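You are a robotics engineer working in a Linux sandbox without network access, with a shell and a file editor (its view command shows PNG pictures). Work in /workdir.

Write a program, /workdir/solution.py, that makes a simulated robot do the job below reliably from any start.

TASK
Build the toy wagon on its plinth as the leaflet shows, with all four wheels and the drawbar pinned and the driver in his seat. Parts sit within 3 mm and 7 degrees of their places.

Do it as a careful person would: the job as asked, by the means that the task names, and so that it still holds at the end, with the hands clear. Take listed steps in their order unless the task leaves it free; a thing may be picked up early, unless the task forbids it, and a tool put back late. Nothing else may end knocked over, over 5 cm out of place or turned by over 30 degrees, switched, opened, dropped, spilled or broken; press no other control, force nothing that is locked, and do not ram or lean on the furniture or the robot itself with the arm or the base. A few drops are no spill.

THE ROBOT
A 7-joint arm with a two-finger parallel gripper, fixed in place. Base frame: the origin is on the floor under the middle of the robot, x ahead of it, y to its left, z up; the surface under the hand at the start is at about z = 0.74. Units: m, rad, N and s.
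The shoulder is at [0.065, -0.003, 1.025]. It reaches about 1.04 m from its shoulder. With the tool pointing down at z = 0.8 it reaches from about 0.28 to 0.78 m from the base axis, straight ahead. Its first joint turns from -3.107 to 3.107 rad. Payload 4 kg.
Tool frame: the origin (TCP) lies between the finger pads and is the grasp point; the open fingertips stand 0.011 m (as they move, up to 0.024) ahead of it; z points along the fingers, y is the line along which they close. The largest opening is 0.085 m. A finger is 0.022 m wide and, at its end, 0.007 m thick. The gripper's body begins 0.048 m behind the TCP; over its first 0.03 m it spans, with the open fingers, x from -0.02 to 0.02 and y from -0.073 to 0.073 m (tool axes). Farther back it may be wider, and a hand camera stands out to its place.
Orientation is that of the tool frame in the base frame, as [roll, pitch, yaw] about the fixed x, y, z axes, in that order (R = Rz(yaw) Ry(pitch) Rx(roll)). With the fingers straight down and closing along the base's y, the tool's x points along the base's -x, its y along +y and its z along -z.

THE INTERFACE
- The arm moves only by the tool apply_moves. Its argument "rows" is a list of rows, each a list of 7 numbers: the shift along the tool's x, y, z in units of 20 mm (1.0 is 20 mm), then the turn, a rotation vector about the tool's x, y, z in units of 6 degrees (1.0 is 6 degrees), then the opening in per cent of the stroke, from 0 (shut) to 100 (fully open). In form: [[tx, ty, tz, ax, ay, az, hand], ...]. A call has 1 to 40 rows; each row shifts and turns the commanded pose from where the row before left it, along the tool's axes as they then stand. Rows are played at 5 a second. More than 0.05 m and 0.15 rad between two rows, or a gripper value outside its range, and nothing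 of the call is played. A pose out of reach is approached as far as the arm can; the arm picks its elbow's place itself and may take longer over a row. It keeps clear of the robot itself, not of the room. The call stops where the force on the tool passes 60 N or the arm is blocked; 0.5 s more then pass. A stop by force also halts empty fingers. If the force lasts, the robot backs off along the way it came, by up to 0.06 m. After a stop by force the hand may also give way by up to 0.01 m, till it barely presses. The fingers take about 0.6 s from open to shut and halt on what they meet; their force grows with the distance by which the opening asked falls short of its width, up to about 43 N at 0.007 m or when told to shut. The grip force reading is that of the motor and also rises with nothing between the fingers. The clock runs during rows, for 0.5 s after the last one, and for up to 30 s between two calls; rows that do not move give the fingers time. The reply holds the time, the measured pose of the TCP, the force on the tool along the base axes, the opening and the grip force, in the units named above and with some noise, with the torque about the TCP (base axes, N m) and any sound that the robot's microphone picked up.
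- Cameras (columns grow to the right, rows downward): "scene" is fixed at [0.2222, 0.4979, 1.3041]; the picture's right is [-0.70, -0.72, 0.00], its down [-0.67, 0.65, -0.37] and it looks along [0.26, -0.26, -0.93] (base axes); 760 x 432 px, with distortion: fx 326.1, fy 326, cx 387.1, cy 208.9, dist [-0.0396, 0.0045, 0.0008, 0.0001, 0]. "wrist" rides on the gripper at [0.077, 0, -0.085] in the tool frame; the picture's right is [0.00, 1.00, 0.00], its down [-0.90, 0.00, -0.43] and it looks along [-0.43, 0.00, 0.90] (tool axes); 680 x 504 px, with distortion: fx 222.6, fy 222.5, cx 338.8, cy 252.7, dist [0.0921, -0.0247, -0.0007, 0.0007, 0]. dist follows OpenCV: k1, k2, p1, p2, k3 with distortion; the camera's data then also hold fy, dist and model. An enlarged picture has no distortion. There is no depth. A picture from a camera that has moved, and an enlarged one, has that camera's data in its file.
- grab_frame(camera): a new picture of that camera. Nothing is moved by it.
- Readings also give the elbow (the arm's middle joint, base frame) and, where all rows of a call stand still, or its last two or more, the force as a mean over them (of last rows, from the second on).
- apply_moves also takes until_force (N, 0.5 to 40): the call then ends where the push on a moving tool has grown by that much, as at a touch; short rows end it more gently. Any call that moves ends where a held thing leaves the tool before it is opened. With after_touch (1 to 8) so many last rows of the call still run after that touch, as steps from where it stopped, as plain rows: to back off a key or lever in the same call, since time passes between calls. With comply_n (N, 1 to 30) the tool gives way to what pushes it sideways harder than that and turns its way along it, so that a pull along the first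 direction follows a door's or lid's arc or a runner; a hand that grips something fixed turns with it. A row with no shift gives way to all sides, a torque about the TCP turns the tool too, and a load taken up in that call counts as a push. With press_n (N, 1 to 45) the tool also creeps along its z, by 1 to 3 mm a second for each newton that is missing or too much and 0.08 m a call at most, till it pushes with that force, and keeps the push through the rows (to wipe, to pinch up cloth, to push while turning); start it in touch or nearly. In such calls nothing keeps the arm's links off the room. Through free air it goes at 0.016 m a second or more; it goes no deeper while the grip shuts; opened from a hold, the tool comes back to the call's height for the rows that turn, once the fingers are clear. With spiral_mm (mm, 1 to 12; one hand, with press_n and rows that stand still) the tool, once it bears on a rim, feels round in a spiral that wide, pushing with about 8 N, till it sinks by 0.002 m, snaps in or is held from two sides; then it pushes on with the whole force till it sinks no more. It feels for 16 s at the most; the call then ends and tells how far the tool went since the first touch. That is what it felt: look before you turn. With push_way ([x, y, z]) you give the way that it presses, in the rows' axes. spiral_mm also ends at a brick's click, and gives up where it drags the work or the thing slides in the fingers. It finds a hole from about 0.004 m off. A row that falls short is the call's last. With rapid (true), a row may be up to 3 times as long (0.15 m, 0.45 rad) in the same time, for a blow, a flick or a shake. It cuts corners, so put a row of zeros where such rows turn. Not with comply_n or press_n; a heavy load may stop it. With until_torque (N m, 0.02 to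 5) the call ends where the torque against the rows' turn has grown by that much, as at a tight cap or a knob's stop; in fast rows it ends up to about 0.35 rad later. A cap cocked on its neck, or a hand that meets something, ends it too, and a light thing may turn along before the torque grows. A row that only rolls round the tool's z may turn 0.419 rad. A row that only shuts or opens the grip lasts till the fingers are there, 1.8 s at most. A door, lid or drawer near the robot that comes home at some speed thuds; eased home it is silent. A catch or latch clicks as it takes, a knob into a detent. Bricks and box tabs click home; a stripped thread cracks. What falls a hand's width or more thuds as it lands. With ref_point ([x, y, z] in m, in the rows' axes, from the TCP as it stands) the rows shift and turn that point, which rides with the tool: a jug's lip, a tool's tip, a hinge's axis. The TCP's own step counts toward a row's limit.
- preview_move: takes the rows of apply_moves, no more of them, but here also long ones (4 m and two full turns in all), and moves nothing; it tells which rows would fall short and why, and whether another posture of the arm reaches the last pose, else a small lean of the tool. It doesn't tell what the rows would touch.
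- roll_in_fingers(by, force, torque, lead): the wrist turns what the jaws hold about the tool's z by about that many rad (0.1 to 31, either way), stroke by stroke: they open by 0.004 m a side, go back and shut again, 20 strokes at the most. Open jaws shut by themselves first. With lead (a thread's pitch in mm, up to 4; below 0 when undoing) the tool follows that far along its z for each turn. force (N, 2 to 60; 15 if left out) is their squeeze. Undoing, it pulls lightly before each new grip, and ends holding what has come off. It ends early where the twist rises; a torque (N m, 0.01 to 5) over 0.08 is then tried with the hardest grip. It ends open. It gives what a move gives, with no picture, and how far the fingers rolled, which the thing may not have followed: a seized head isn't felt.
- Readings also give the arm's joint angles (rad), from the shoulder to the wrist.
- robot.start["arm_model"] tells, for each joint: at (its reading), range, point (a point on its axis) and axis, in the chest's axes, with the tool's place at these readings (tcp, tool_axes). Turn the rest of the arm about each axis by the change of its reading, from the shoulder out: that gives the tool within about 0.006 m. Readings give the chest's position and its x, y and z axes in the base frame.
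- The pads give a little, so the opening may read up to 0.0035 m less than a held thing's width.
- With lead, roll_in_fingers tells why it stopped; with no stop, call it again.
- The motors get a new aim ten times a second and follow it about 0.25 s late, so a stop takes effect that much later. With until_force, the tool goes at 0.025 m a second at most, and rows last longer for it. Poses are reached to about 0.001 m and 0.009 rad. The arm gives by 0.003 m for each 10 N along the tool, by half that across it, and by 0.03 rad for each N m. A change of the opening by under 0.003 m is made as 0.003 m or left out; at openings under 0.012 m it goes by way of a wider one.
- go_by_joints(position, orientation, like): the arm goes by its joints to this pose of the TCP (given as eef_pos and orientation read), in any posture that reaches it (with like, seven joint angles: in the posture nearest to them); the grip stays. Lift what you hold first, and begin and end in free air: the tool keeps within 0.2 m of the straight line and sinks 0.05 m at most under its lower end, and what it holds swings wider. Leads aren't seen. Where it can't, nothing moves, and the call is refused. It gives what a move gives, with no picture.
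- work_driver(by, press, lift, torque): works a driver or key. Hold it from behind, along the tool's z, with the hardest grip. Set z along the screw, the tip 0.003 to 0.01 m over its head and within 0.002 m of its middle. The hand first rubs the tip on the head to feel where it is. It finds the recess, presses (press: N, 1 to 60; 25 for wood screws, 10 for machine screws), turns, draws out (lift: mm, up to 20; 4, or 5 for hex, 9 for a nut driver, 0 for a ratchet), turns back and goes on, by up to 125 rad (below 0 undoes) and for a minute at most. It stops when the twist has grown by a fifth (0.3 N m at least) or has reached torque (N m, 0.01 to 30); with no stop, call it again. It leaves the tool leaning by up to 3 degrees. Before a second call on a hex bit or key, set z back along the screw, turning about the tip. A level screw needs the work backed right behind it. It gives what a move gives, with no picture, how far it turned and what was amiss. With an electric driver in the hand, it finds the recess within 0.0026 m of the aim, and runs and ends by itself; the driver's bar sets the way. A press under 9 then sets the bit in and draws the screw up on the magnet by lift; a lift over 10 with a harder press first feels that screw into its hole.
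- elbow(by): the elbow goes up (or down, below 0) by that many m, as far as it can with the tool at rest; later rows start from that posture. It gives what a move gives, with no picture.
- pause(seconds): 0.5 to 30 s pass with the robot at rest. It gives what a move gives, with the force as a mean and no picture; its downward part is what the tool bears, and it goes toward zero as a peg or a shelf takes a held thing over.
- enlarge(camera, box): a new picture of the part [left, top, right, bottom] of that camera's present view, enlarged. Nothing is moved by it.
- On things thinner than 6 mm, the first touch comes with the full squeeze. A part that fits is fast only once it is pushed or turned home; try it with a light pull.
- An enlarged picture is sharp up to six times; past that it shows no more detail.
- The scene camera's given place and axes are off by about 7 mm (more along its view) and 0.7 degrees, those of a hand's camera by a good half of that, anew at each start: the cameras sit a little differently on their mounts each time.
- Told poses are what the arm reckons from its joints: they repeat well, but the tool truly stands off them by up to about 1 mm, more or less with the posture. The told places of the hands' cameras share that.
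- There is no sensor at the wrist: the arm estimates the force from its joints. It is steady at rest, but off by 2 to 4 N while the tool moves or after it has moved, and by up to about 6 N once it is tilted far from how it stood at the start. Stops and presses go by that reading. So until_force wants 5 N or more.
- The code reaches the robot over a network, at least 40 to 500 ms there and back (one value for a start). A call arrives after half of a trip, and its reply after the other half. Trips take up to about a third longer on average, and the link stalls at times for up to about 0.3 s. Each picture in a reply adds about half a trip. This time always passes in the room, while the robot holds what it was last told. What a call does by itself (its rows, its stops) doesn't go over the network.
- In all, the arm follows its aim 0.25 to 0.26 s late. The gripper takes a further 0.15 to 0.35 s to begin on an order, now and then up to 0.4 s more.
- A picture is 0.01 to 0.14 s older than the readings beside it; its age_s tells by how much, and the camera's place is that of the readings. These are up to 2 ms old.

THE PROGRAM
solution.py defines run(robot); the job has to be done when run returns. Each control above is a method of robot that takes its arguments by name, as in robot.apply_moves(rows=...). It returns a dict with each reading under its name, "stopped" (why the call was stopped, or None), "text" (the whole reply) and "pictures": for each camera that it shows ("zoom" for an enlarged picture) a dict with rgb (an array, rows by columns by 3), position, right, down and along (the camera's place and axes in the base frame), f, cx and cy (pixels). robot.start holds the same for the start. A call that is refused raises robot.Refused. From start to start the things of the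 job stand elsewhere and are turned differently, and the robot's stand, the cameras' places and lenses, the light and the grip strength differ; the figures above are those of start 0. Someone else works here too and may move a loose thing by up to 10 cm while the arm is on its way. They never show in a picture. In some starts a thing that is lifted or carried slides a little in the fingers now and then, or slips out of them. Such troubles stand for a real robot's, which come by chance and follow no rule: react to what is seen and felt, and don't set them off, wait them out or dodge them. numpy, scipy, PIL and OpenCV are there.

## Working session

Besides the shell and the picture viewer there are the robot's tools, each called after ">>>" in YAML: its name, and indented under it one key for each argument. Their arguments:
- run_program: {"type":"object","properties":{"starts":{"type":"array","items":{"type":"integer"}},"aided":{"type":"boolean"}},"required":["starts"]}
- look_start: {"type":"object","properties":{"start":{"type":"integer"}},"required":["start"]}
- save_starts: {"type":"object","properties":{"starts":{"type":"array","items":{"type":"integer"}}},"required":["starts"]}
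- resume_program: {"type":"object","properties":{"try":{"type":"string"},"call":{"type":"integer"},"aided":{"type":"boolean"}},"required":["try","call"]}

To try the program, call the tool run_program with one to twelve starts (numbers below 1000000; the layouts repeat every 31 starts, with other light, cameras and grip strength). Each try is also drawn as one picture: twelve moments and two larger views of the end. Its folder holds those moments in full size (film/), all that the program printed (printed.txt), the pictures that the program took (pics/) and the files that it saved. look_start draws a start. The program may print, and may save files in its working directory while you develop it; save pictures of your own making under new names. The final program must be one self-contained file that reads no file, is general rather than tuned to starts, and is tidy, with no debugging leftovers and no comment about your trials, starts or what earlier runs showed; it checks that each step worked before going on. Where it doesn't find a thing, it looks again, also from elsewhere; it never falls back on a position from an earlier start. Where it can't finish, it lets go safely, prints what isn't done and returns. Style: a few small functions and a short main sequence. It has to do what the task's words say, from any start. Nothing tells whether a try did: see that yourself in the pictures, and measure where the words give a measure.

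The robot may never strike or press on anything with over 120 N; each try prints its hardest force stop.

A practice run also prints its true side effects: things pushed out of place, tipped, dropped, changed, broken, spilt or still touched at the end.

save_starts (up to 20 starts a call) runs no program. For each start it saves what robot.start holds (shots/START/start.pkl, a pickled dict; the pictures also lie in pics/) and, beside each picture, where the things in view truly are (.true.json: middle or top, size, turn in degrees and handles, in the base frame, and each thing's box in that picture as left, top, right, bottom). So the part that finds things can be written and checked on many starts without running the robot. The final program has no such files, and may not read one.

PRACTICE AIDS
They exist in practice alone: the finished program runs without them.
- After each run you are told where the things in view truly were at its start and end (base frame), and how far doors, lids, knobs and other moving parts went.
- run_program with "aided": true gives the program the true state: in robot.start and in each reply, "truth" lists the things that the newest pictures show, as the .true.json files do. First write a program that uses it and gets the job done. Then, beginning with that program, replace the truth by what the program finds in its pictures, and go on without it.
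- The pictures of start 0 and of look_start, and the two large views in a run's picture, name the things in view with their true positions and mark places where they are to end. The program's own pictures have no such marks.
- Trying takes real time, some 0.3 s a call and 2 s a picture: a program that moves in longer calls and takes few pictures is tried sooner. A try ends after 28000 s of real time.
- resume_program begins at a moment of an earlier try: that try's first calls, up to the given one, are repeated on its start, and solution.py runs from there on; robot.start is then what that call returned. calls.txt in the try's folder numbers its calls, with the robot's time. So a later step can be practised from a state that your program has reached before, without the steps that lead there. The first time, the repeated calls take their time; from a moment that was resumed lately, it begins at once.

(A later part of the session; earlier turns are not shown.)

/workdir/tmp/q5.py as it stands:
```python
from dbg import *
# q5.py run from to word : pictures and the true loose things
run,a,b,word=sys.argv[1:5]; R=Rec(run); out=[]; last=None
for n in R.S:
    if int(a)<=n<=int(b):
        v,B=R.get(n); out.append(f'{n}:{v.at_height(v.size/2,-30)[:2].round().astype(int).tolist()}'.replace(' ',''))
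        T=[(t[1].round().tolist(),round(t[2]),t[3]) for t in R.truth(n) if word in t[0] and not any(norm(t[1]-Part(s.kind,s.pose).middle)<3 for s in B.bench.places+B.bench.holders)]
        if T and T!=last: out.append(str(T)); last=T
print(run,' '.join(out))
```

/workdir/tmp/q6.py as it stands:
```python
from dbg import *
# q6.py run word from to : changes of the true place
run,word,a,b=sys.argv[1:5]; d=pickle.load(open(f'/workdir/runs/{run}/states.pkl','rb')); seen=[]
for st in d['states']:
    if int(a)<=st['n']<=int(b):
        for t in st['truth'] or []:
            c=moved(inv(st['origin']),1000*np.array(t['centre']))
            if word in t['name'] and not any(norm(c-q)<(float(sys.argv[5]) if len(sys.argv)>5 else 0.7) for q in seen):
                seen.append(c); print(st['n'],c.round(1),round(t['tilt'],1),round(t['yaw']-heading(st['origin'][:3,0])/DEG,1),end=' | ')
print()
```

```bash
cd /workdir; awk '$1>=108 && $1<=152' runs/061_start12480/log.txt | grep -v "track\|blob" | cut -c1-170 | head -50
```

```text
 108    shut 14.0 of 14.0 [ 0.5  0.  -0.9] [-0.1  2.1  0.8]
 112    (loose [-1.4 -0.1  1.1] [-0.1 -4.7 -0.1] 0.97 1.0
 112    in hand [-0.5 -0.1 -0.3] [-0.1 -0.3 -0. ] 1.0 1
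 112    host [0. 0. 0.] 0.0 0.0
 113    host [ 1.6 -1.4  0. ] 0.16 0.87
 116       stopped: row 6: the force on the tool changed by as much a
 116    pushed [26.   0.4  0.3] of 26.0 [-0.2  3.9  0.7]
 118    (loose [ 0.5 -0.4 -0.2] [ 0.2 -0.2 -0.4] 0.95 1.0
 118    in hand [ 0.3 -0.4  0.1] [ 0.3 -0.2 -0.5] 1.0 1
 118    host [ 1.5 -0.4  0. ] 0.11 0.59
 121       stopped: row 7: the force on the tool changed by as much a
 121    pushed [25.9  0.5  0.1] of 26.0 [0.  4.7 1.3]
 123    (loose [ 0.7  0.1 -0.2] [-0.  -0.4  0.1] 0.97 0.97
 123    in hand [0.4 0.1 0.2] [-0.  -0.4  0.1] 0.97 1
 123    host [ 1.6 -0.7  0. ] 0.16 0.71
 126       stopped: row 7: the force on the tool changed by as much a
 126    pushed [25.4  0.2  0.1] of 26.0 [-0.2  3.4  1.6]
 128    (loose [ 0.8  0.1 -0.8] [-0.1 -0.1  0.1] 1.0 1.0
 128    in hand [0.2 0.1 0. ] [ 0.  -0.3  0. ] 1.0 1
 128    host [ 1.4 -1.   0. ] 0.1 0.64
 131       stopped: row 6: the force on the tool changed by as much a
 131    pushed [25.5  0.4  0.3] of 26.0 [1.1 3.5 4.4]
 133    (loose [ 0.8 -0.  -0.6] [ 0.   0.1 -0. ] 1.0 1.0
 133    in hand [ 0.4 -0.   0.1] [ 0.1 -0.1 -0. ] 1.0 1
 133    host [ 1.8 -2.2  0. ] 0.15 0.73
 136       stopped: row 8: the force on the tool changed by as much a
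 136    pushed [25.2  0.8  0.2] of 26.0 [-1.3  3.6  1.7]
 138    (loose [ 1.2  0.  -0.4] [-0.  -0.4  0. ] 1.0 1.0
 138    in hand [0.6 0.  0.3] [ 0.  -0.5  0. ] 1.0 1
 138    host [-0.7 -0.3  0.1] -0.04 0.57
 140    (loose [-0.2 -0.1  1.1] [ 0.1 -6.1  0.1] 0.92 1.0
 140    in hand [ 0.3 -0.1  0.1] [ 0.2 -0.1 -0.1] 1.0 1
 140    host [ 2.3 -0.2  0. ] 0.15 0.59
 142    (loose [ 1.2 -0.1 -0.9] [0.2 0.3 0.1] 1.0 1.0
 142    in hand [ 0.5 -0.1  0.1] [0.3 0.1 0. ] 1.0 1
 142    host [ 1.7 -0.7 -0. ] 0.11 0.6
 145       stopped: row 6: the force on the tool changed by as much a
 145    pushed [25.1  0.2  0.2] of 26.0 [1.8 3.5 2.5]
 147    (loose [ 1.2  0.2 -0.9] [-0.3  0.   0.1] 0.98 0.98
 147    in hand [0.5 0.2 0.1] [-0.3 -0.1  0.2] 0.98 1
 147    host [ 1.9 -0.5  0. ] 0.12 0.68
 150       stopped: row 7: the force on the tool changed by as much a
 150    pushed [24.9  1.2  0.3] of 26.0 [-1.   5.5  1.7]
 151 Setback: the linchpin does not go in
```

```bash
cd /workdir && awk '$1>=606 && $1<=636' runs/061_start12451/log.txt | grep -v "track" | cut -c1-150 | head -30; echo; awk '$1>=596 && $1<=616' runs/061_start12471/log.txt | grep -v "track\|blob" | cut -c1-150 | head -24
```

```text
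 607    host [-1.7  0.3  1.4] -0.21 0.94
 607    examine stake [-42. 345. -59.] [-0.4  0.   0.4] 0.94
 607    wood [-98. -39.  13.] [0. 0. 1.] 0.0
 607    wood [-22.9 454.8 -67.6] [-1.  0. -0.] 0.0
 611    shut 15.0 of 15.0 [-0.3  0.4 -1. ] [ 1.7 -0.7 -0.4]
 615    (loose [-0.6  0.3  0.9] [0.1 0.7 0.1] 0.7 0.68
 615    in hand [0.1 0.4 0.1] [0.1 0.2 0.1] 0.68 1
 615    host [-0.3  0.5  0.1] 0.07 0.98
 618    pushed [0.4 0.5 0.5] of 12.0 [ 2.8 -1.8  1.1]
 622    host [-0.   0.4  0. ] 0.01 1.0
 622    examine stake [ -8.  28. -12.] [0.7 0.3 0.2] 0.81
 622 STEP 13 stake
 630    host [ 0.4  1.2 -0.1] 0.12 0.75
 630    examine wheel [ -50. -194.  -32.] [0. 0. 0.] 0.0
 630    host [-1.   1.4  0.1] -0.02 0.8
 630    examine wheel [-51. 196. -32.] [0. 0. 0.] 0.0
 630    host [ 0.7  1.4 -0.2] 0.02 0.6
 630    examine wheel [  41. -194.  -32.] [0. 0. 0.] 0.0
 630    host [-0.9  1.5 -0. ] 0.03 0.63
 630    examine wheel [ 39. 196. -32.] [0. 0. 0.] 0.0
 630    host [-1.   1.2  0.1] 0.04 0.89
 630    examine stake [-41. 301. -60.] [0. 0. 0.] 0.0
 630    host [-1.   1.2  0.1] 0.04 0.89
 630    examine stake [-41. 346. -60.] [0. 0. 0.] 0.0
 630    host [-1.   1.2  0.1] 0.04 0.89
 630    examine stake [  4. 301. -60.] [0. 0. 0.] 0.0
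 630    host [-1.   1.2  0.1] 0.04 0.89
 630    examine stake [  4. 346. -60.] [0. 0. 0.] 0.0
 630    host [-1.4  1.5  0.1] 0.05 0.78
 630    examine linchpin [-131.  266.  -60.] [22.4  0.2  0. ] 0.19

 597    (loose [-0.1 -0.1  0.8] [-0.   0.3  0. ] 0.65 0.63
 597    in hand [ 0.3 -0.1  0.3] [-0.1  0.  -0. ] 0.63 1
 597    host [0.2 0.7 0. ] -0.17 0.85
 600    pushed [0.1 0.6 0.4] of 12.0 [-1.3  1.1  2.2]
 604    host [0.1 1.  0. ] -0.26 0.85
 604    examine stake [ 82.  29. -12.] [-0.3  0.1  0.3] 0.93
 604 STEP 11 stake
 604   route 11.4 [([-42.0, 300.0, -59.0], 6, [82.0, -27.0, -12.0])]
 606    host [-1.5  0.   0.3] 0.01 0.73
 606    examine stake [-42. 300. -60.] [-0.4  0.5  0.3] 0.98
 610    shut 14.8 of 15.0 [ 0.4 -0.2 -0.5] [-0.6 -0.1  0.4]
 614    (loose [ 4.4 -0.2  9.1] [ -0.5 -26.8  -0.4] 0.76 0.62
 614    in hand [ 4.4 -0.2  9.1] [ -0.5 -26.8  -0.4] 0.76 45
 614    host [0.5 1.  0. ] -0.2 0.9
 616    (loose [ 3.2 -0.   5. ] [-0.   1.4 -0. ] 0.69 0.74
 616    in hand [0.  0.2 0. ] [-0.7 -0.5 -0. ] 0.74 45
 616    host [0.4 1.1 0. ] -0.16 0.92
 616 Setback: the stake has slid too far in the fingers
```

```bash
cd /workdir && python3 tmp/q6.py 061_start12451 stake 20 640 3 | cut -c1-170 | tail -22; grep -n "STEP 1[0-3]\|route" runs/061_start12451/log.txt | awk '$2>520 && $2<640' | cut -c1-120; python3 tmp/q5.py 061_start12471 610 618 stake | cut -c1-220; cat tmp/show.py | head -20
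```

```text
20 [-41.9 344.2 -26. ] 0 -89.5 | 20 [  4.2 344.3 -26. ] 0 -89.5 | 20 [-41.  298.9 -26. ] 0 -89.5 | 20 [  3.6 299.1 -26. ] 0 -89.5 | 528 [  3.6 299.1   0. ] 0 -89.5 | 529 
397: 521 STEP 10 stake
398: 521   route 10.9 [([4.0, 301.0, -60.0], 6, [83.0, 28.0, -12.0])]
408: 538 STEP 11 stake
409: 538   route 11.4 [([-42.0, 301.0, -59.0], 6, [82.0, -27.0, -12.0])]
419: 555 STEP 12 stake
420: 555   route 11.1 [([3.0, 346.0, -60.0], 6, [-7.0, 29.0, -12.0])]
437: 580 STEP 12 stake
438: 580   route 9.0 [([-6.0, 33.0, -8.0], 6, [-8.0, 29.0, -12.0])]
440: 584 STEP 12 stake
441: 584   route 17.7 [([5.0, 52.0, 7.0], 16, [-8.0, 29.0, -12.0])]
453: 605 STEP 12 stake
454: 605   route 11.2 [([-43.0, 347.0, -58.0], 6, [-8.0, 29.0, -12.0])]
466: 622 STEP 13 stake
508: 630 STEP 13 stake
511: 635 STEP 13 stake
061_start12471 614:[101,-8] [([82.0, -28.0, 40.0], 0, -120)] 616:[83,-25] [([85.0, -24.0, 49.0], 27, -119)]
from dbg import *
# show.py run:n ... : pictures with the model as it stood one call later
ims=[];L=[]
for a in sys.argv[1:]:
    run,n=a.split(':'); n=int(n); R=Rec(run); v,B=R.get(n)
    nx=[s for s in pickle.load(open(R.dir+'/states.pkl','rb'))['states'] if s['n']==n+1]
    if nx:
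        st=nx[0]; B.bench.parts=[Part(KINDS[k],p) for k,p in st['parts']]
        for f,p in zip(B.bench.fixtures,st['fix']): f.pose=p
        if st['held'] and B.held: B.held.pose=B.arm.tool@st['held'][1]
    T=B.bench.parts+([B.held] if B.held else [])
    ims.append(overlay(v,T,B.bench.others()+T[-1:],gain=150/np.percentile(v.rgb,70))); L.append(a)
    if B.held: print(a,[t for t in R.truth(n) if norm(t[1]-B.held.middle)<40],B.held.middle)
mont(ims,min(len(ims),2 if len(ims)<5 else 3),'/workdir/tmp/a.png',0.85 if len(ims)<5 else 0.7,L)
```

```bash
cd /workdir; awk '$1>=555 && $1<=605' runs/061_start12451/log.txt | grep -v "track" | cut -c1-130; python3 tmp/q5.py 061_start12451 560 605 stake | cut -c1-900; python3 tmp/show.py 061_start12480:118 061_start12480:133 | cut -c1-200
```

```text
 555    host [0.6 1.3 0. ] -0.06 0.93
 555    examine stake [ 83. -27. -12.] [-0.3  0.7  0.3] 0.9
 555 STEP 12 stake
 555   route 11.1 [([3.0, 346.0, -60.0], 6, [-7.0, 29.0, -12.0])]
 557    host [-1.3  0.5  1.9] 0.1 0.89
 557    examine stake [  4. 346. -58.] [-0.6  0.3  0.4] 0.91
 561    shut 15.0 of 15.0 [-0.2  0.6 -0.6] [1.6 0.4 1. ]
 565    (loose [ -3.5   0.6 -11. ] [ -0.8 -33.5  -1. ] 0.76 0.53
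 565    in hand [ -3.5   0.6 -11. ] [ -0.8 -33.5  -1. ] 0.76 45
 565    host [0.4 0.8 0.1] -0.02 0.86
 567    (loose [ 0.3 -0.5 -0.3] [0.2 0.8 0.9] 0.68 0.7
 567    in hand [ 0.  -0.5 -0. ] [0.3 0.7 1.1] 0.7 1
 567    host [ 0.5  0.7 -0. ] 0.17 0.95
 570       stopped: row 6: the force on the tool changed by as much a
 570    pushed [12.5  1.3  0.2] of 12.0 [2.6 0.2 0.7]
 572    pushed [3.6 4.3 0.3] of 12.0 [2.8 4.3 7.4]
 576    host [ 0.2  0.8 -0. ] 0.05 0.93
 576    examine stake [ -8.  29. -12.] [12.8  3.2  4.9] 0.66
 580    host [0.3 0.7 0. ] -0.01 0.94
 580    examine stake [ -8.  29. -12.] [ 8.8  3.3 26. ] 0.41
 580 STEP 12 stake
 580   route 9.0 [([-6.0, 33.0, -8.0], 6, [-8.0, 29.0, -12.0])]
 584    blob stake [-11.   22.1   7.4] [ 1.    0.03 -0.  ] 0.93
 584 STEP 12 stake
 584   route 17.7 [([5.0, 52.0, 7.0], 16, [-8.0, 29.0, -12.0])]
 586    blob linchpin [-47.4  -6.   14. ] [ 0.93 -0.   -0.37] 0.26
 590    shut 15.0 of 15.0 [-0.3 -0.8 -0.6] [ 1.9 -2.2  0.6]
 594    (loose [-0.5  0.2  0. ] [0.2 1.1 0.6] 0.81 0.92
 594    in hand [-0.   0.3 -0.2] [-0.1 -0.5  0.3] 0.92 1
 594    host [0.2 0.8 0. ] 0.11 0.97
 597    pushed [-0.8  0.7  0.2] of 12.0 [3.1 0.5 1.4]
 601    host [ 0.   0.8 -0.1] 0.12 0.9
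 601    examine stake [ -8.  29. -12.] [-1.4  2.  22.6] 0.36
 605    host [-0.2  0.6 -0. ] 0.08 0.95
 605    examine stake [ -8.  29. -12.] [ 9.6  1.  22.4] 0.2
 605 STEP 12 stake
 605   route 11.2 [([-43.0, 347.0, -58.0], 6, [-8.0, 29.0, -12.0])]
061_start12451 565:[7,55] [([-8.0, 28.0, 39.0], 1, -119)] 567:[-5,31] [([-14.0, 16.0, 35.0], 34, -120)] 576:[-7,28] [([-11.0, 21.0, 7.0], 90, -26)] 578:[5,24] 580:[-18,38] 582:[-17,44] 584:[9,28] 586:[50,132] 594:[-7,31] [([-8.0, 28.0, 44.0], 180, 64)] 601:[-11,16] [([-37.0, -49.0, -21.0], 142, -84), ([162.0, -107.0, -67.0], 90, 40), ([169.0, -70.0, -67.0], 90, 90)] 603:[4,24] 605:[-19,38]
061_start12480:118 [('wooden linchpin', array([-127.,  263.,   -4.]), 0, 19)] [-128.38  264.62   -3.9 ]
061_start12480:133 [('wooden linchpin', array([-128.9,  264.1,   -3. ]), 0, 18)] [-129.71  263.41   -3.35]
```

View /workdir/tmp/a.png

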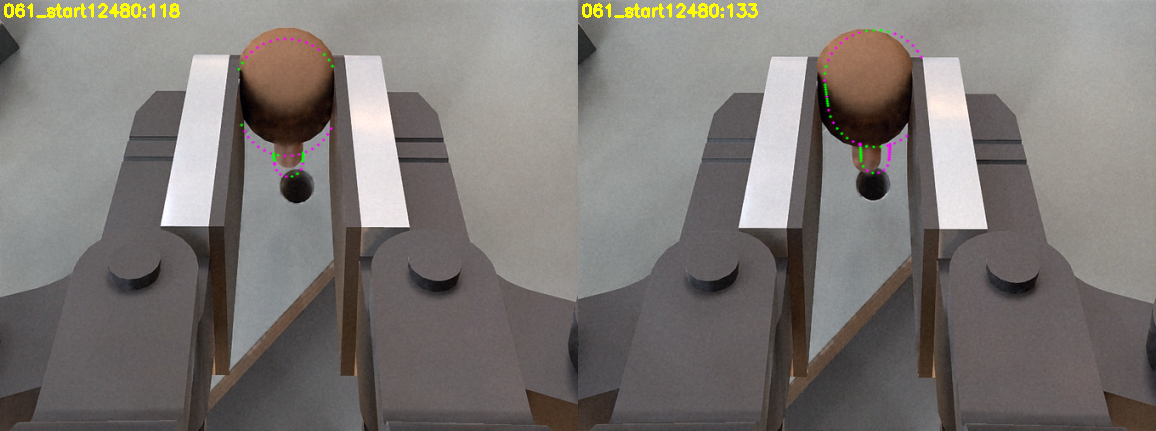

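```bash
cd /workdir && wc -l src/*.py && cat build.sh && cat src/70_work.py
```

```text
   106 src/10_geometry.py
   174 src/20_shapes.py
   219 src/25_kit.py
   236 src/30_vision.py
   162 src/40_arm.py
    68 src/45_wagon.py
   339 src/50_bench.py
   317 src/60_plan.py
   521 src/70_work.py
    13 src/dev_cock.py
     2 src/dev_drop.py
     6 src/dev_late.py
    92 src/dev_log.py
     2 src/dev_near.py
    15 src/dev_push.py
    19 src/dev_survey.py
    19 src/dev_x.py
  2310 total
#!/bin/bash
# build.sh [dev files...] ; without dev files the DEBUG lines are left out
cd /workdir
python3 - "$@" <<'P'
import glob,sys
body='\n\n'.join(open(f).read() for f in sorted(glob.glob('src/[0-9]*.py')))
open('lib.py','w').write(body)
if len(sys.argv)==1: body=''.join(l for l in body.splitlines(True) if 'DEBUG' not in l)
open('solution.py','w').write('\n\n'.join([body]+[open(f).read() for f in sys.argv[1:]]))
P
python3 -c "import solution"
# ---------------------------------------------------------------- handling

TOUCH = 8.0  # N
HOVER = 7.0  # how far before a slot a part is looked at
NUDGES = ((0, 0), (-1.6, 0), (1.6, 0), (0, 1.5), (0, -1.5), (-3.2, 0), (3.2, 0))


class Builder:
    """Finds, takes and puts in parts."""

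    def __init__(self, arm):
        self.arm, self.bench = arm, Bench()
        self.held, self.grasp, self.width = None, None, None
        self.misses = []  # where grips and shoves have been tried since a part was last got hold of
        self.parked = []  # where parts have been left that were taken off the wagon again

    def in_hand(self):
        self.held.pose = self.arm.tool @ self.grasp
        return self.held

    def balls(self):
        """What moves with the tool."""
        if self.held is None:
            return np.vstack([hand_balls(round(self.arm.opening)), finger_shape(round(self.arm.asked)).balls])
        own = self.held.shape.balls
        return np.vstack([hand_balls(self.width), np.c_[moved(self.grasp, own[:, :3]), own[:, 3]]])

    def cross_to(self, end):
        """Goes to a pose by the lowest way that clears everything, known or not."""
        arm, things, balls = self.arm, self.bench.others() + self.bench.floors, self.balls()
        for level in BOARD + np.array([58, 78, 100, 120, 140, 165, 200, 240]):
            first, last = (shifted(pose, Z * max(level - lowest(balls, pose), 0)) for pose in (arm.tool, end))
            path = [first, *arm.swing(first, last)]
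            dense = [pose for leg in zip(path, path[1:]) for pose in line(*leg, step=12, turn=0.05)]
            if clearance(balls, dense, things).min() >= 11:
                break
        arm.follow(line(arm.tool, first) + path + [last] + line(last, end, 30) + [end])
        self.check_grip()

    def travel(self, end, careful=0.0):
        """Goes up, across and down to a pose, in a plain posture; the last part of the way down is felt."""
        arm, above = self.arm, shifted(end, careful * Z)
        for count in range(3):
            arm.raise_elbow()
            if self.held is None and (arm.is_wound() or count == 2):
                self.cross_to(arm.rest())
                arm.unwind()
            self.cross_to(above)
            if arm.is_at(above):
                break
            if DEBUG: print('Astray', (arm.joints / DEG).round(), above[:3, 3].round(), arm.tool[:3, 3].round(), (arm.posture(above)[0] / DEG).round())
        else:
            raise Setback("the arm does not get where it should")
        if careful and not arm.move(end, 5, until_force=1.5 * TOUCH):
            arm.move(above)
            raise Setback("something is in the way")

    def check_grip(self):
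        if self.held is not None and self.arm.opening < 2.5:
            name, self.held = self.held.kind.name, None
            raise Setback(f"the {name} has slipped out of the fingers")

    def survey(self, wide=False):
        """Looks over the whole jig, or the bench around it, then closely at what is in doubt."""
        arm, bench, views = self.arm, self.bench, []
        arm.asked = STROKE
        for y in np.array([315, 105, -105, -315]) * np.copysign(1 + wide / 8, arm.tool[1, 3]):
            self.travel(upright(0, (-150 + 30 * wide, y, 215 + 30 * wide)) @ frame(turn=Y * (15 + 8 * wide) * DEG))
            corners = product((-265, 215 + 180 * wide), (y - 200, y + 200), [BOARD])
            views.append(arm.look(np.array(list(corners))))
        for slot in bench.holders:
            bench.examine(slot, views)
        bench.track(views)
        for part in bench.parts:
            part.is_close = False
        self.clear_up(bench.discover(views))

    def clear_up(self, doubts):
        looked = [(0, 0, 999)]
        for doubt in doubts:
            if any(kind.colour == doubt.kind.colour for kind in self.bench.missing()) and len(looked) < 6:
                if norm(doubt.middle - looked).min() > 35:
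                    looked.append(doubt.middle)
                    self.inspect(doubt)

    def search(self):
        """Looks for lost parts around the jig, then where the wagon and the holders may hide them."""
        self.survey(wide=True)
        for x, y in ((-90, 0), (0, 60), (0, -60), (100, 40), (100, -40), (40, 320), (-100, 305), (-100, -285)):
            if self.bench.missing():
                doubts = self.inspect(Part(PIN, PIN.lying(X, 0, np.array([x, y, BOARD]))))
                self.clear_up(doubt for doubt in doubts if doubt.score > 0.3)

    def check_wagon(self):
        """Looks from both sides at all that has been put in, and more closely at what does not seem to sit."""
        arm, bench, views = self.arm, self.bench, []
        slots = bench.places[:max((k + 2 for k, slot in enumerate(bench.places) if bench.part_in(slot)), default=1)]
        arm.asked = STROKE
        for side in np.array([1, -1]) * np.copysign(1, arm.tool[1, 0]):
            self.travel(frame((-30, side * 50, 100), np.radians((-20 * side, -10, 0))) @ upright(side * np.pi / 2))
            views.append(arm.look(np.array(list(product((-185, 110), (-50 * side, 110 * side), (BOARD, 50))))))
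        for slot in slots:
            expected = bench.part_in(slot)
            bench.examine(slot, views)
            if expected and not bench.is_filled(slot):
                bench.examine(slot, self.stereo(expected, bench.part_in(slot)))
        bench.track(views)
        self.clear_up(bench.discover(views))

    def stereo(self, thing, double=None):
        """Two close views of a thing, from where least of it is hidden; none if it is out of reach."""
        arm, others, options = self.arm, self.bench.others(thing, double), []
        outward = unit(np.cross(thing.middle - arm.shoulder, Z))
        near = [other for other in others if other.distance([thing.middle]) < 90]
        points = thing.corners[thing.corners[:, 2] >= thing.middle[2]]
        arm.asked = STROKE
        for spin, lean, distance in product(range(0, 360, 30), (0, 18, 36), (105, 150)):
            aimed = frame(thing.middle, outward * lean * DEG) @ upright(spin * DEG)
            pair = np.array([aimed @ frame((-30, side, -distance)) for side in (-60, 60)])
            cost = arm.strain(pair).sum() + abs(arm.roll(aimed) - arm.joints[6]) + distance / 40
            for eye in (pair @ arm.mount)[:, :3, 3]:
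                cost += 25 * np.mean(np.any([other.hides(points, eye, -0.5) for other in near], axis=0))
            options.append((cost + 12 - clearance(self.balls(), pair, others).min(), pair))
        (cost, pair), views = min(options, key=lambda option: option[0]), []
        for pose in sorted(pair if np.isfinite(cost) else [], key=lambda pose: norm((pose - arm.tool)[:3, 3])):
            self.travel(pose)
            views.append(arm.look(np.vstack([thing.corners, thing.middle + ring(8) * 62]), 12))
        return views

    def inspect(self, part):
        """Looks closely at where a loose part is thought to be, and notes what truly lies there. Gives the doubts."""
        bench, views = self.bench, self.stereo(part)
        bench.parts = [other for other in bench.parts if other is not part]
        bench.track(views)
        known, doubts = list(bench.parts), bench.discover(views)
        for new in bench.parts:
            new.is_close |= new not in known and norm(new.middle - part.middle) < 25
        return doubts

    def verify(self, slot):
        """Looks at a slot from here and, if no part shows seated in it, from two better places."""
        expected = self.bench.part_in(slot) or Part(slot.kind, slot.pose)
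        self.bench.examine(slot, [self.arm.look(np.vstack([expected.corners, expected.middle + ring(8) * 45]))])
        if not self.bench.is_filled(slot):
            self.bench.examine(slot, self.stereo(expected, self.bench.part_in(slot)))

    def sight_source(self, station, tool):
        """From just before the grip, sees that the part is still there. Gives the tool's pose, set right."""
        bench, part, before = self.bench, station.part, station.part.pose
        views = [self.arm.look(np.vstack([part.corners, tool[:3, 3] + ring(8) * 50]))]
        bench.track(views)
        if station.slot:
            bench.examine(station.slot, views)
            part = bench.part_in(station.slot)
        count = len(bench.parts)
        bench.discover(views)
        if part not in bench.parts or len(bench.parts) > count:
            raise Setback(f"things have moved at the {station.kind.name}")
        return part, part.kind.aligned(part.pose, before) @ inv(before) @ tool

    def take(self, station, grip):
        arm, width, tool = self.arm, station.kind.widths[grip], station.tool(grip)
        arm.asked = max(width + PLAY, 45)
        self.travel(tool @ frame(Z * -BACK))
        part, tool = self.sight_source(station, tool)
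        opening = max(width + np.linspace(PLAY, LEAST_PLAY, 3),
                      key=lambda opening: clearance(hand_balls(opening), tool, self.bench.others(part), 3)[0])
        arm.set_fingers(opening)
        path = line(arm.tool, tool @ frame(Z * -40), 5) + line(tool @ frame(Z * -40), tool @ frame(Z * -8), 5)
        if not (arm.follow(path, until_force=TOUCH) and arm.move(tool, 1.5, until_force=TOUCH)):
            if DEBUG: print('   touched', (inv(tool) @ arm.tool)[:3, 3].round(1), arm.force)
            if norm((arm.tool - tool)[:3, 3]) > 3:
                arm.move(arm.tool @ frame(Z * -40))
                raise Setback(f"the fingers meet something on their way to the {part.kind.name}")
            arm.move(shifted(arm.tool, Z))
        arm.set_fingers(0)
        if DEBUG: print('   shut', round(arm.opening, 1), 'of', width, (inv(tool) @ arm.tool)[:3, 3].round(1), arm.force.round(1))
        if not -4.5 < arm.opening - width < 2:
            arm.set_fingers(opening)
            arm.move(arm.tool @ frame(Z * -40))
            raise Setback(f"the fingers have missed the {part.kind.name}")
        self.bench.parts.remove(part)
        self.held, self.width = part, width
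        self.grasp = frame(moved(inv(arm.tool), tool[:3, 3]) * (1, 0, 1)) @ inv(tool) @ part.pose

    def lift(self, out):
        arm, free = self.arm, shifted(self.arm.tool, out)
        if not arm.follow(line(arm.tool, free, 5) + line(free, shifted(free, 10 * Z), 5), until_force=25):
            self.check_grip()
            raise Setback(f"the {self.held.kind.name} does not come free")

    def sight_held(self, slot=None):
        """Measures how the part sits in the fingers and, in the same picture, where the slot is."""
        arm, bench, part = self.arm, self.bench, self.in_hand()
        views = [arm.look(np.vstack([part.corners, (slot.pose[:3, 3] if slot else part.middle) + ring(8) * 42]))]
        pads, others, fits = arm.tool @ frame(Z * (fingertip(self.width) - 6)), bench.others(), []
        least = 0.9 * edge_count(part, views, others)
        for turn, along, aside in product((0, 12, -12, 26, -26), (0, 6, -6), (0, 6, -6)):
            guess = Thing(part.shape, pads @ frame((aside, 0, along), Y * turn * DEG) @ inv(pads) @ part.pose)
            fits.append(fit(guess, views, (1.5, 0.5, 1.5, 1.5, 6, 1.5), others, 4, pads, least))
            if fits[-1][1] > (0.65 if len(fits) == 1 else 0.8):
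                break
        pose, score = max(fits, key=lambda entry: entry[1])
        unslid = fit(part, views, (0.15, 0.5, 0.15, 1.5, 0.6, 1.5), others, 2, pads)
        if DEBUG: d = inv(pads) @ pose @ inv(part.pose) @ pads; print('   (loose', d[:3, 3].round(1), (turn_of(d) / DEG).round(1), round(score, 2), round(unslid[1], 2))
        if unslid[1] > 0.87 * score:
            pose, score = unslid
        if DEBUG: d = inv(pads) @ pose @ inv(part.pose) @ pads; print('   in hand', d[:3, 3].round(1), (turn_of(d) / DEG).round(1), round(score, 2), len(fits))
        if score < SURE:
            raise Setback(f"the {part.kind.name} does not show well in the fingers")
        self.grasp = inv(arm.tool) @ pose
        if slot and not bench.refit(slot.host, views, self.in_hand()):
            bench.refit(slot.host, [arm.look(slot.host.corners)], self.in_hand())

    def aim(self, slot, out):
        """The tool's pose that has the part in line with the slot, so far out of its seat."""
        return shifted(slot.kind.aligned(slot.pose, self.in_hand().pose), slot.way * out) @ inv(self.grasp)

    def line_up(self, slot):
        """Brings the part before the slot's mouth, looking again after every large correction."""
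        for _ in range(4):
            self.sight_held(slot)
            seated, hover = self.aim(slot, slot.drop), self.aim(slot, slot.depth + HOVER)
            if clearance(hand_balls(self.width), seated, self.bench.others() + self.bench.floors[1:])[0] < -2:
                raise Setback(f"the {slot.kind.name} has slid too far in the fingers")
            if norm((hover - self.arm.tool)[:3, 3]) < 3 and angle_between(hover, self.arm.tool) < 3 * DEG:
                break
            self.arm.move(hover, 5, until_force=1.5 * TOUCH)

    def approach(self, slot, nudge):
        """Closes in on the mouth. The part is taken to be off by the nudge: away from the camera, and aside."""
        sight = self.in_hand().pose[:3, 3] - (self.arm.tool @ self.arm.mount)[:3, 3]
        aside = unit(np.cross(slot.way, sight))
        self.grasp = shifted(self.grasp, nudge @ np.array([np.cross(aside, slot.way), aside]) @ self.arm.tool[:3, :3])
        for gap in (4.5, 2):
            self.arm.move(self.aim(slot, slot.depth + gap), 1.5, until_force=TOUCH)

    def push_in(self, slot, force):
        """Pushes along the slot until the part sits or is held up. Gives how far it is still short."""
        self.arm.move(self.aim(slot, slot.drop or (0 if slot.kind is DRAWBAR else -0.8)), 1.5, until_force=force)
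        self.check_grip()
        if DEBUG: print('   pushed', np.round(np.array(slot.offset(self.in_hand())) / (1, 1, DEG), 1), 'of', slot.depth, self.arm.force.round(1))
        return slot.offset(self.in_hand())[0] - slot.drop

    def twist(self, slot, feed, count=4):
        """Turns the part to and fro about the slot's axis, so many times, while it goes in by the feed."""
        out, step = slot.offset(self.in_hand())[0], 0.14 if slot.is_tight else 0.07 if slot.kind.is_round else 0.025
        turns = np.tile([1, 2, 1, 0, -1, -2, -1, 0], count) * step
        way = line(self.arm.tool, self.aim(slot, out - feed), count=len(turns))
        self.arm.follow([pose @ self.grasp @ frame(turn=Z * turn) @ inv(self.grasp) for pose, turn in zip(way, turns)])
        self.check_grip()

    def giving(self, slot):
        """Notes how far a pin has slid up in the fingers. Gives how far the slot has sunk with a tipping chassis."""
        chassis, pin = self.bench.chassis, self.in_hand()
        views = [self.arm.look(np.vstack([chassis.corners, pin.corners]))]
        pose, score = fit(chassis, views, (1, 1.5, 1.5, 4, 2, 0.5), [*self.bench.parts, pin], 6)
        if score < SURE:
            raise Setback("the chassis does not show well")
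        slid, score = fit(pin, views, (0.3, 0.3, 4, 1, 1, 1), self.bench.others(), 3)
        if DEBUG: print('   slid', (slid - pin.pose)[:3, 3].round(1), round(score, 2))
        if score > SURE:
            self.grasp = self.grasp @ frame(Z * (slid - pin.pose)[2, 3])
        return (slot.pose - pose @ slot.local)[2, 3]

    def work_in(self, slot):
        """Twists a tight pin in, no faster than it slides: a straight push would tip the chassis.
        Gives how far it is still short."""
        if slot.offset(self.in_hand())[0] > slot.depth:
            self.arm.move(self.aim(slot, slot.depth - 2.5), 0.5, until_force=TOUCH)
        shorts = []
        while True:
            sunk = self.giving(slot)
            shorts.append(slot.offset(self.in_hand())[0] + sunk)
            if DEBUG: print('   twisted', np.round(np.array(slot.offset(self.in_hand())) / (1, 1, DEG), 1), 'sunk', round(sunk, 1), self.arm.force.round(1), truth_of('linch', self.held.middle))
            if slot.offset(self.in_hand())[1] > 3 and shorts[-1] > slot.depth / 2:
                return slot.depth
            gains = -np.diff([shorts[0] + 1.5, *shorts])
            is_home = shorts[-1] < -1 or (shorts[-1] < 1.2 and gains[-1] < 0.6 and len(shorts) > 1)
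            is_on_rim = shorts[-1] > slot.depth - 1.2 and (sunk > 0.8 or len(shorts) > 1)
            is_stuck = gains[-3:].sum() < 0.8 and len(shorts) > 3
            if is_home or is_on_rim or is_stuck or self.arm.force[2] > 3 * TOUCH:
                return shorts[-1]
            self.twist(slot, np.clip(gains[-1] + 1.0 - 1.2 * sunk, -1, min(5, shorts[-1] + 1.2)))

    def seat(self, slot):
        """Takes a part that is in line with its slot home. Gives how far it is still short."""
        if slot.is_tight:
            return self.work_in(slot)
        short = self.push_in(slot, TOUCH)
        if 1.5 < short < slot.depth + 1.5 and slot.way[2] and slot in self.bench.places:
            self.twist(slot, 3, count=2)
            return self.push_in(slot, TOUCH)
        return self.push_in(slot, 1.5 * TOUCH) if 1.5 < short < slot.depth - slot.drop - 4 else short

    def put_in(self, slot, tool):
        self.travel(shifted(tool, slot.way * (slot.depth + HOVER - slot.drop)), careful=20)
        for nudge in NUDGES:
            self.line_up(slot)
            grasp = self.grasp
            self.approach(slot, nudge)
            if self.seat(slot) < (slot.depth - 5 if slot.is_tight else min((slot.depth - slot.drop) / 2 - 1, 5)):
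                return
            if slot.is_tight:
                self.twist(slot, -5)
            self.grasp = grasp
            self.arm.move(self.aim(slot, slot.depth + HOVER), 5, until_force=25)
        raise Setback(f"the {slot.kind.name} does not go in")

    def reseat(self, slot, tool):
        """Pushes home a part that is short of its seat. One with two pegs or holes may hang on one: it goes on anew."""
        slot.drop /= 2
        if slot.kind in (RAIL, SEAT):
            self.lift(slot.way * slot.depth)
            self.put_in(slot, tool)
        else:
            self.seat(slot)

    def lay_down(self, tool):
        self.travel(shifted(tool, 12 * Z), careful=15)
        self.arm.move(shifted(tool, -0.5 * Z), 1.2, until_force=0.8 * TOUCH)

    def let_go(self):
        arm, part = self.arm, self.in_hand()
        self.held, part.is_close = None, False
        self.bench.parts.append(part)
        arm.set_fingers(self.width + PLAY)
        arm.move(arm.tool @ frame(Z * -20), 5, until_force=20)
        arm.asked = max(self.width + PLAY, 45)
        arm.move(arm.tool @ frame(Z * (20 - BACK)), 12)

    def transfer(self, start, grip, end):
        """Takes a part from one station to another. A grip that fails is less likely to be chosen again."""
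        self.misses.append(start.part.middle)
        try:
            self.take(start, grip)
            self.misses.clear()
            if end.slot and end.slot is start.slot:
                self.reseat(end.slot, end.tool(grip))
            elif end.slot:
                self.lift(start.out)
                self.put_in(end.slot, end.tool(grip))
            else:
                self.lift(start.out)
                self.lay_down(end.tool(grip))
        except Setback:
            start.kind.costs[grip] += 1.5
            raise
        self.let_go()
        if end.slot:
            self.verify(end.slot)

    def set_down(self):
        """Lowers what the hand holds onto a free spot, however it hangs, and lets go."""
        arm, tool = self.arm, plan_release(self.arm, self.bench, self.in_hand(), hand_balls(self.width + PLAY))
        with suppress(Setback):
            self.travel(shifted(tool, 35 * Z))
        if self.held is not None:
            arm.move(shifted(arm.tool, Z * ((tool - arm.tool)[2, 3] - 3)), 2, until_force=0.8 * TOUCH)
            self.let_go()

    def tries_at(self, part):
        return sum(norm(part.middle - place) < 4 for place in self.misses)

    def is_risky(self, station, grip):
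        """Whether room had better be made first: for a cramped grip, a slight one on the deck, or after two misses."""
        tries, cost = self.tries_at(station.part), station.costs[:, grip].min()
        cost += 4 * station.kind.costs[grip] * (station.part.middle[2] > 0)
        return tries % 3 == 2 or (tries == 0 and cost > 25)

    def shove(self, part):
        """Pushes or rolls a loose part toward where it can be gripped. Tells whether there was a way to."""
        arm, bench = self.arm, self.bench
        plans = list(islice(shoves(arm, bench, part), 1 + 3 * self.tries_at(part))) if bench.is_loose(part) else []
        if plans:
            start, stroke, press = plans[-1]
            if DEBUG: print('Shove', part.kind.name, part.middle.round(), stroke.round(), start[:3, 2].round(2))
            self.misses.append(part.middle)
            arm.asked = 0
            near, far = standoffs(start)[[1, 4]]
            self.travel(far)
            if arm.move(near, 4, until_force=1.5 * TOUCH):
                arm.move(shifted(start, press), 1.5, until_force=1.5 * TOUCH)
                arm.move(shifted(arm.tool, stroke), 2.5, until_force=1.5 * TOUCH)
                part.pose = shifted(part.pose, (arm.tool - start)[:3, 3] * (1, 1, 0))
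            near, far = standoffs(arm.tool)[[1, 4]]
            arm.follow(line(arm.tool, near, 2) + line(near, far, 6))
            self.inspect(part)
        return bool(plans)

    def fish_out(self, part):
        """Takes a part by any grip at all and sets it down on a free spot. Tells whether that could be tried."""
        start = source(self.arm, self.bench, part)
        cost, grip = start.best_grip(self.bench)
        is_in_open = any(norm((spot - part.middle)[:2]) < 30 for spot in free_spots(self.bench, part))
        if is_in_open or not np.isfinite(cost) or self.tries_at(part) > 1:
            return False
        if DEBUG: print('Fish', part.kind.name, part.middle.round(), grip, round(cost))
        self.misses.append(part.middle)
        self.take(start, grip)
        self.lift(start.out)
        self.set_down()
        return True

    def uncover(self, part):
        """Takes off the wagon the last unpinned thing that sits near a part. Tells whether there was one to take."""
        bench = self.bench
        pins = [other for other in bench.parts if other.kind is PIN and not bench.is_loose(other)]
        placed = [bench.part_in(slot) for slot in bench.places if not any(blocks(pin, slot) for pin in pins)]
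        near = [other for other in placed if other not in (None, part)
                and other.distance(part.corners * (1, 1, 0) + other.middle * Z).min() < 45 + 40 * (other.middle[2] > 0)]
        plan = near and plan_aside(self.arm, bench, near[-1])
        if plan:
            if DEBUG: print('Uncover', part.kind.name, part.middle.round(), plan[0].kind.name)
            self.parked.append(Part(plan[2].kind, plan[2].pose).middle)
            self.transfer(*plan)
        return bool(plan)

    def make_room(self, part):
        """Shoves or uncovers a part that is hard to take. Tells whether there was a way to."""
        if part.middle[2] > 0 or self.tries_at(part) > 1:
            return self.uncover(part) or self.shove(part)
        return self.shove(part) or self.uncover(part)

    def choose(self, slot):
        """The parts that have to move next for the slot to be filled, and a plan for one of them, or None."""
        arm, bench = self.arm, self.bench
        spares = [part for part in bench.parts if part.kind is slot.kind and bench.slot_of(part) not in bench.places]
        spares = [part for part in spares if all(norm(part.middle - place) > 25 for place in self.parked)] or spares
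        in_the_way = [part for part in filter(bench.is_loose, bench.others())
                      if blocks(part, slot) or is_hemmed_in(arm, bench, part, slot)]
        in_the_way += [part for part in bench.parts if (part.kind, slot.kind) == (RAIL, STAKE) and blocks(part, slot)]
        spares = list(filter(slot.holds, bench.parts)) or [part for part in in_the_way if part in spares] or spares
        in_the_way = [part for part in in_the_way if part not in spares]
        plan = plan_for(arm, bench, spares, slot) if spares and not in_the_way else None
        if plan and plan[2].slot:
            start, grip, end = plan
            hand = hand_balls(start.kind.widths[grip] + PLAY), [end.tool(grip), shifted(end.tool(grip), end.out)]
            in_the_way = [part for part in filter(bench.is_loose, bench.others(start.part))
                          if clearance(*hand, [part], 3).min() < 3]
        return (in_the_way[:1], plan_aside(arm, bench, in_the_way[0])) if in_the_way else (spares, plan)

    def fill(self, slot):
        """Does what filling a place takes: searching, looking closely, clearing the way and moving parts."""
        bench = self.bench
        for _ in range(20):
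            if bench.is_filled(slot):
                return
            if DEBUG: print('STEP', bench.places.index(slot), slot.kind.name)
            parts, plan = self.choose(slot)
            vague = [part for part in ([plan[0].part] if plan else parts) if bench.is_loose(part) and not part.is_close]
            if not parts:
                self.search()
                if not self.choose(slot)[0]:
                    raise Setback(f"no spare {slot.kind.name} is to be seen")
            elif vague:
                self.inspect(vague[0])
            elif plan:
                start, grip, end = plan
                if end.slot is slot and slot.is_tight and slot is not bench.open_places()[0]:
                    raise Setback(f"the {bench.open_places()[0].kind.name} has to go back on first")
                if not (self.is_risky(start, grip) and self.make_room(start.part)):
                    self.transfer(*plan)
            elif not any(map(self.fish_out, parts)) and not any(map(self.make_room, parts)):
                raise Setback(f"no way is found to take the {parts[0].kind.name}")
        raise Setback(f"no headway is made with the {slot.kind.name}")

    def withdraw(self):
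        """Leaves the hand empty and well clear of everything."""
        if self.held is not None:
            self.set_down()
        self.travel(upright(0, (-150, 0, 215)) @ frame(turn=Y * 15 * DEG))


def assemble(builder, recheck):
    """Empties the hand, looks over everything and fills the open places in their order."""
    bench = builder.bench
    if builder.held is not None:
        builder.set_down()
    builder.survey()
    if recheck:
        builder.check_wagon()
    if bench.missing():
        builder.search()
    for slot in bench.open_places():
        if slot.kind is RAIL:
            builder.check_wagon()
        if slot in bench.open_places()[1:]:
            raise Setback(f"the {bench.open_places()[0].kind.name} has left its place")
        builder.fill(slot)
    builder.check_wagon()
    if bench.open_places():
        raise Setback("not every part sits in its place")


def attempt(step, *arguments):
    """Tells whether a step went through. A fit or a plan that has nothing to go on counts as a setback too."""
    try:
        step(*arguments)
    except (Setback, ValueError, IndexError, cv2.error) as setback:
        print("Setback:", setback)
        if DEBUG and not isinstance(setback, Setback): print('CRASH', __import__('traceback').format_exc()[-600:])
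        return False
    return True


def build(builder):
    """Begins afresh after every setback, until eight in a row have brought no headway."""
    bench, fewest, setbacks = builder.bench, len(builder.bench.places), 0
    while setbacks < 8 and not attempt(assemble, builder, setbacks > 0):
        setbacks = 1 if len(bench.open_places()) < fewest else setbacks + 1
        fewest = min(fewest, len(bench.open_places()))


def run(robot):
    builder = Builder(Arm(robot))
    if any(attempt(measure_wagon, builder.arm) for _ in range(3)):
        build(builder)
        attempt(builder.withdraw)
    left = [slot.kind.name for slot in builder.bench.open_places()]
    print("Not done: " + ", ".join(left) if left else "The wagon is built.")
```

```bash
cd /workdir && export OMP_NUM_THREADS=1 && python3 tmp/show.py 061_start12451:565 061_start12451:567 061_start12451:594 2>&1 | tail -5; cat tmp/show.py | head -60
```

```text
061_start12451:565 [('turned stake', array([-7.5, 28.5, 39. ]), 1, -119)] [-3.86 35.85 52.41]
061_start12451:567 [('turned stake', array([-13.7,  16. ,  35. ]), 34, -120)] [-6.85 28.61 41.15]
061_start12451:594 [('turned stake', array([-8.2, 27.8, 44. ]), 180, 64)] [-8.21 28.22 40.73]
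from dbg import *
# show.py run:n ... : pictures with the model as it stood one call later
ims=[];L=[]
for a in sys.argv[1:]:
    run,n=a.split(':'); n=int(n); R=Rec(run); v,B=R.get(n)
    nx=[s for s in pickle.load(open(R.dir+'/states.pkl','rb'))['states'] if s['n']==n+1]
    if nx:
        st=nx[0]; B.bench.parts=[Part(KINDS[k],p) for k,p in st['parts']]
        for f,p in zip(B.bench.fixtures,st['fix']): f.pose=p
        if st['held'] and B.held: B.held.pose=B.arm.tool@st['held'][1]
    T=B.bench.parts+([B.held] if B.held else [])
    ims.append(overlay(v,T,B.bench.others()+T[-1:],gain=150/np.percentile(v.rgb,70))); L.append(a)
    if B.held: print(a,[t for t in R.truth(n) if norm(t[1]-B.held.middle)<40],B.held.middle)
mont(ims,min(len(ims),2 if len(ims)<5 else 3),'/workdir/tmp/a.png',0.85 if len(ims)<5 else 0.7,L)
```

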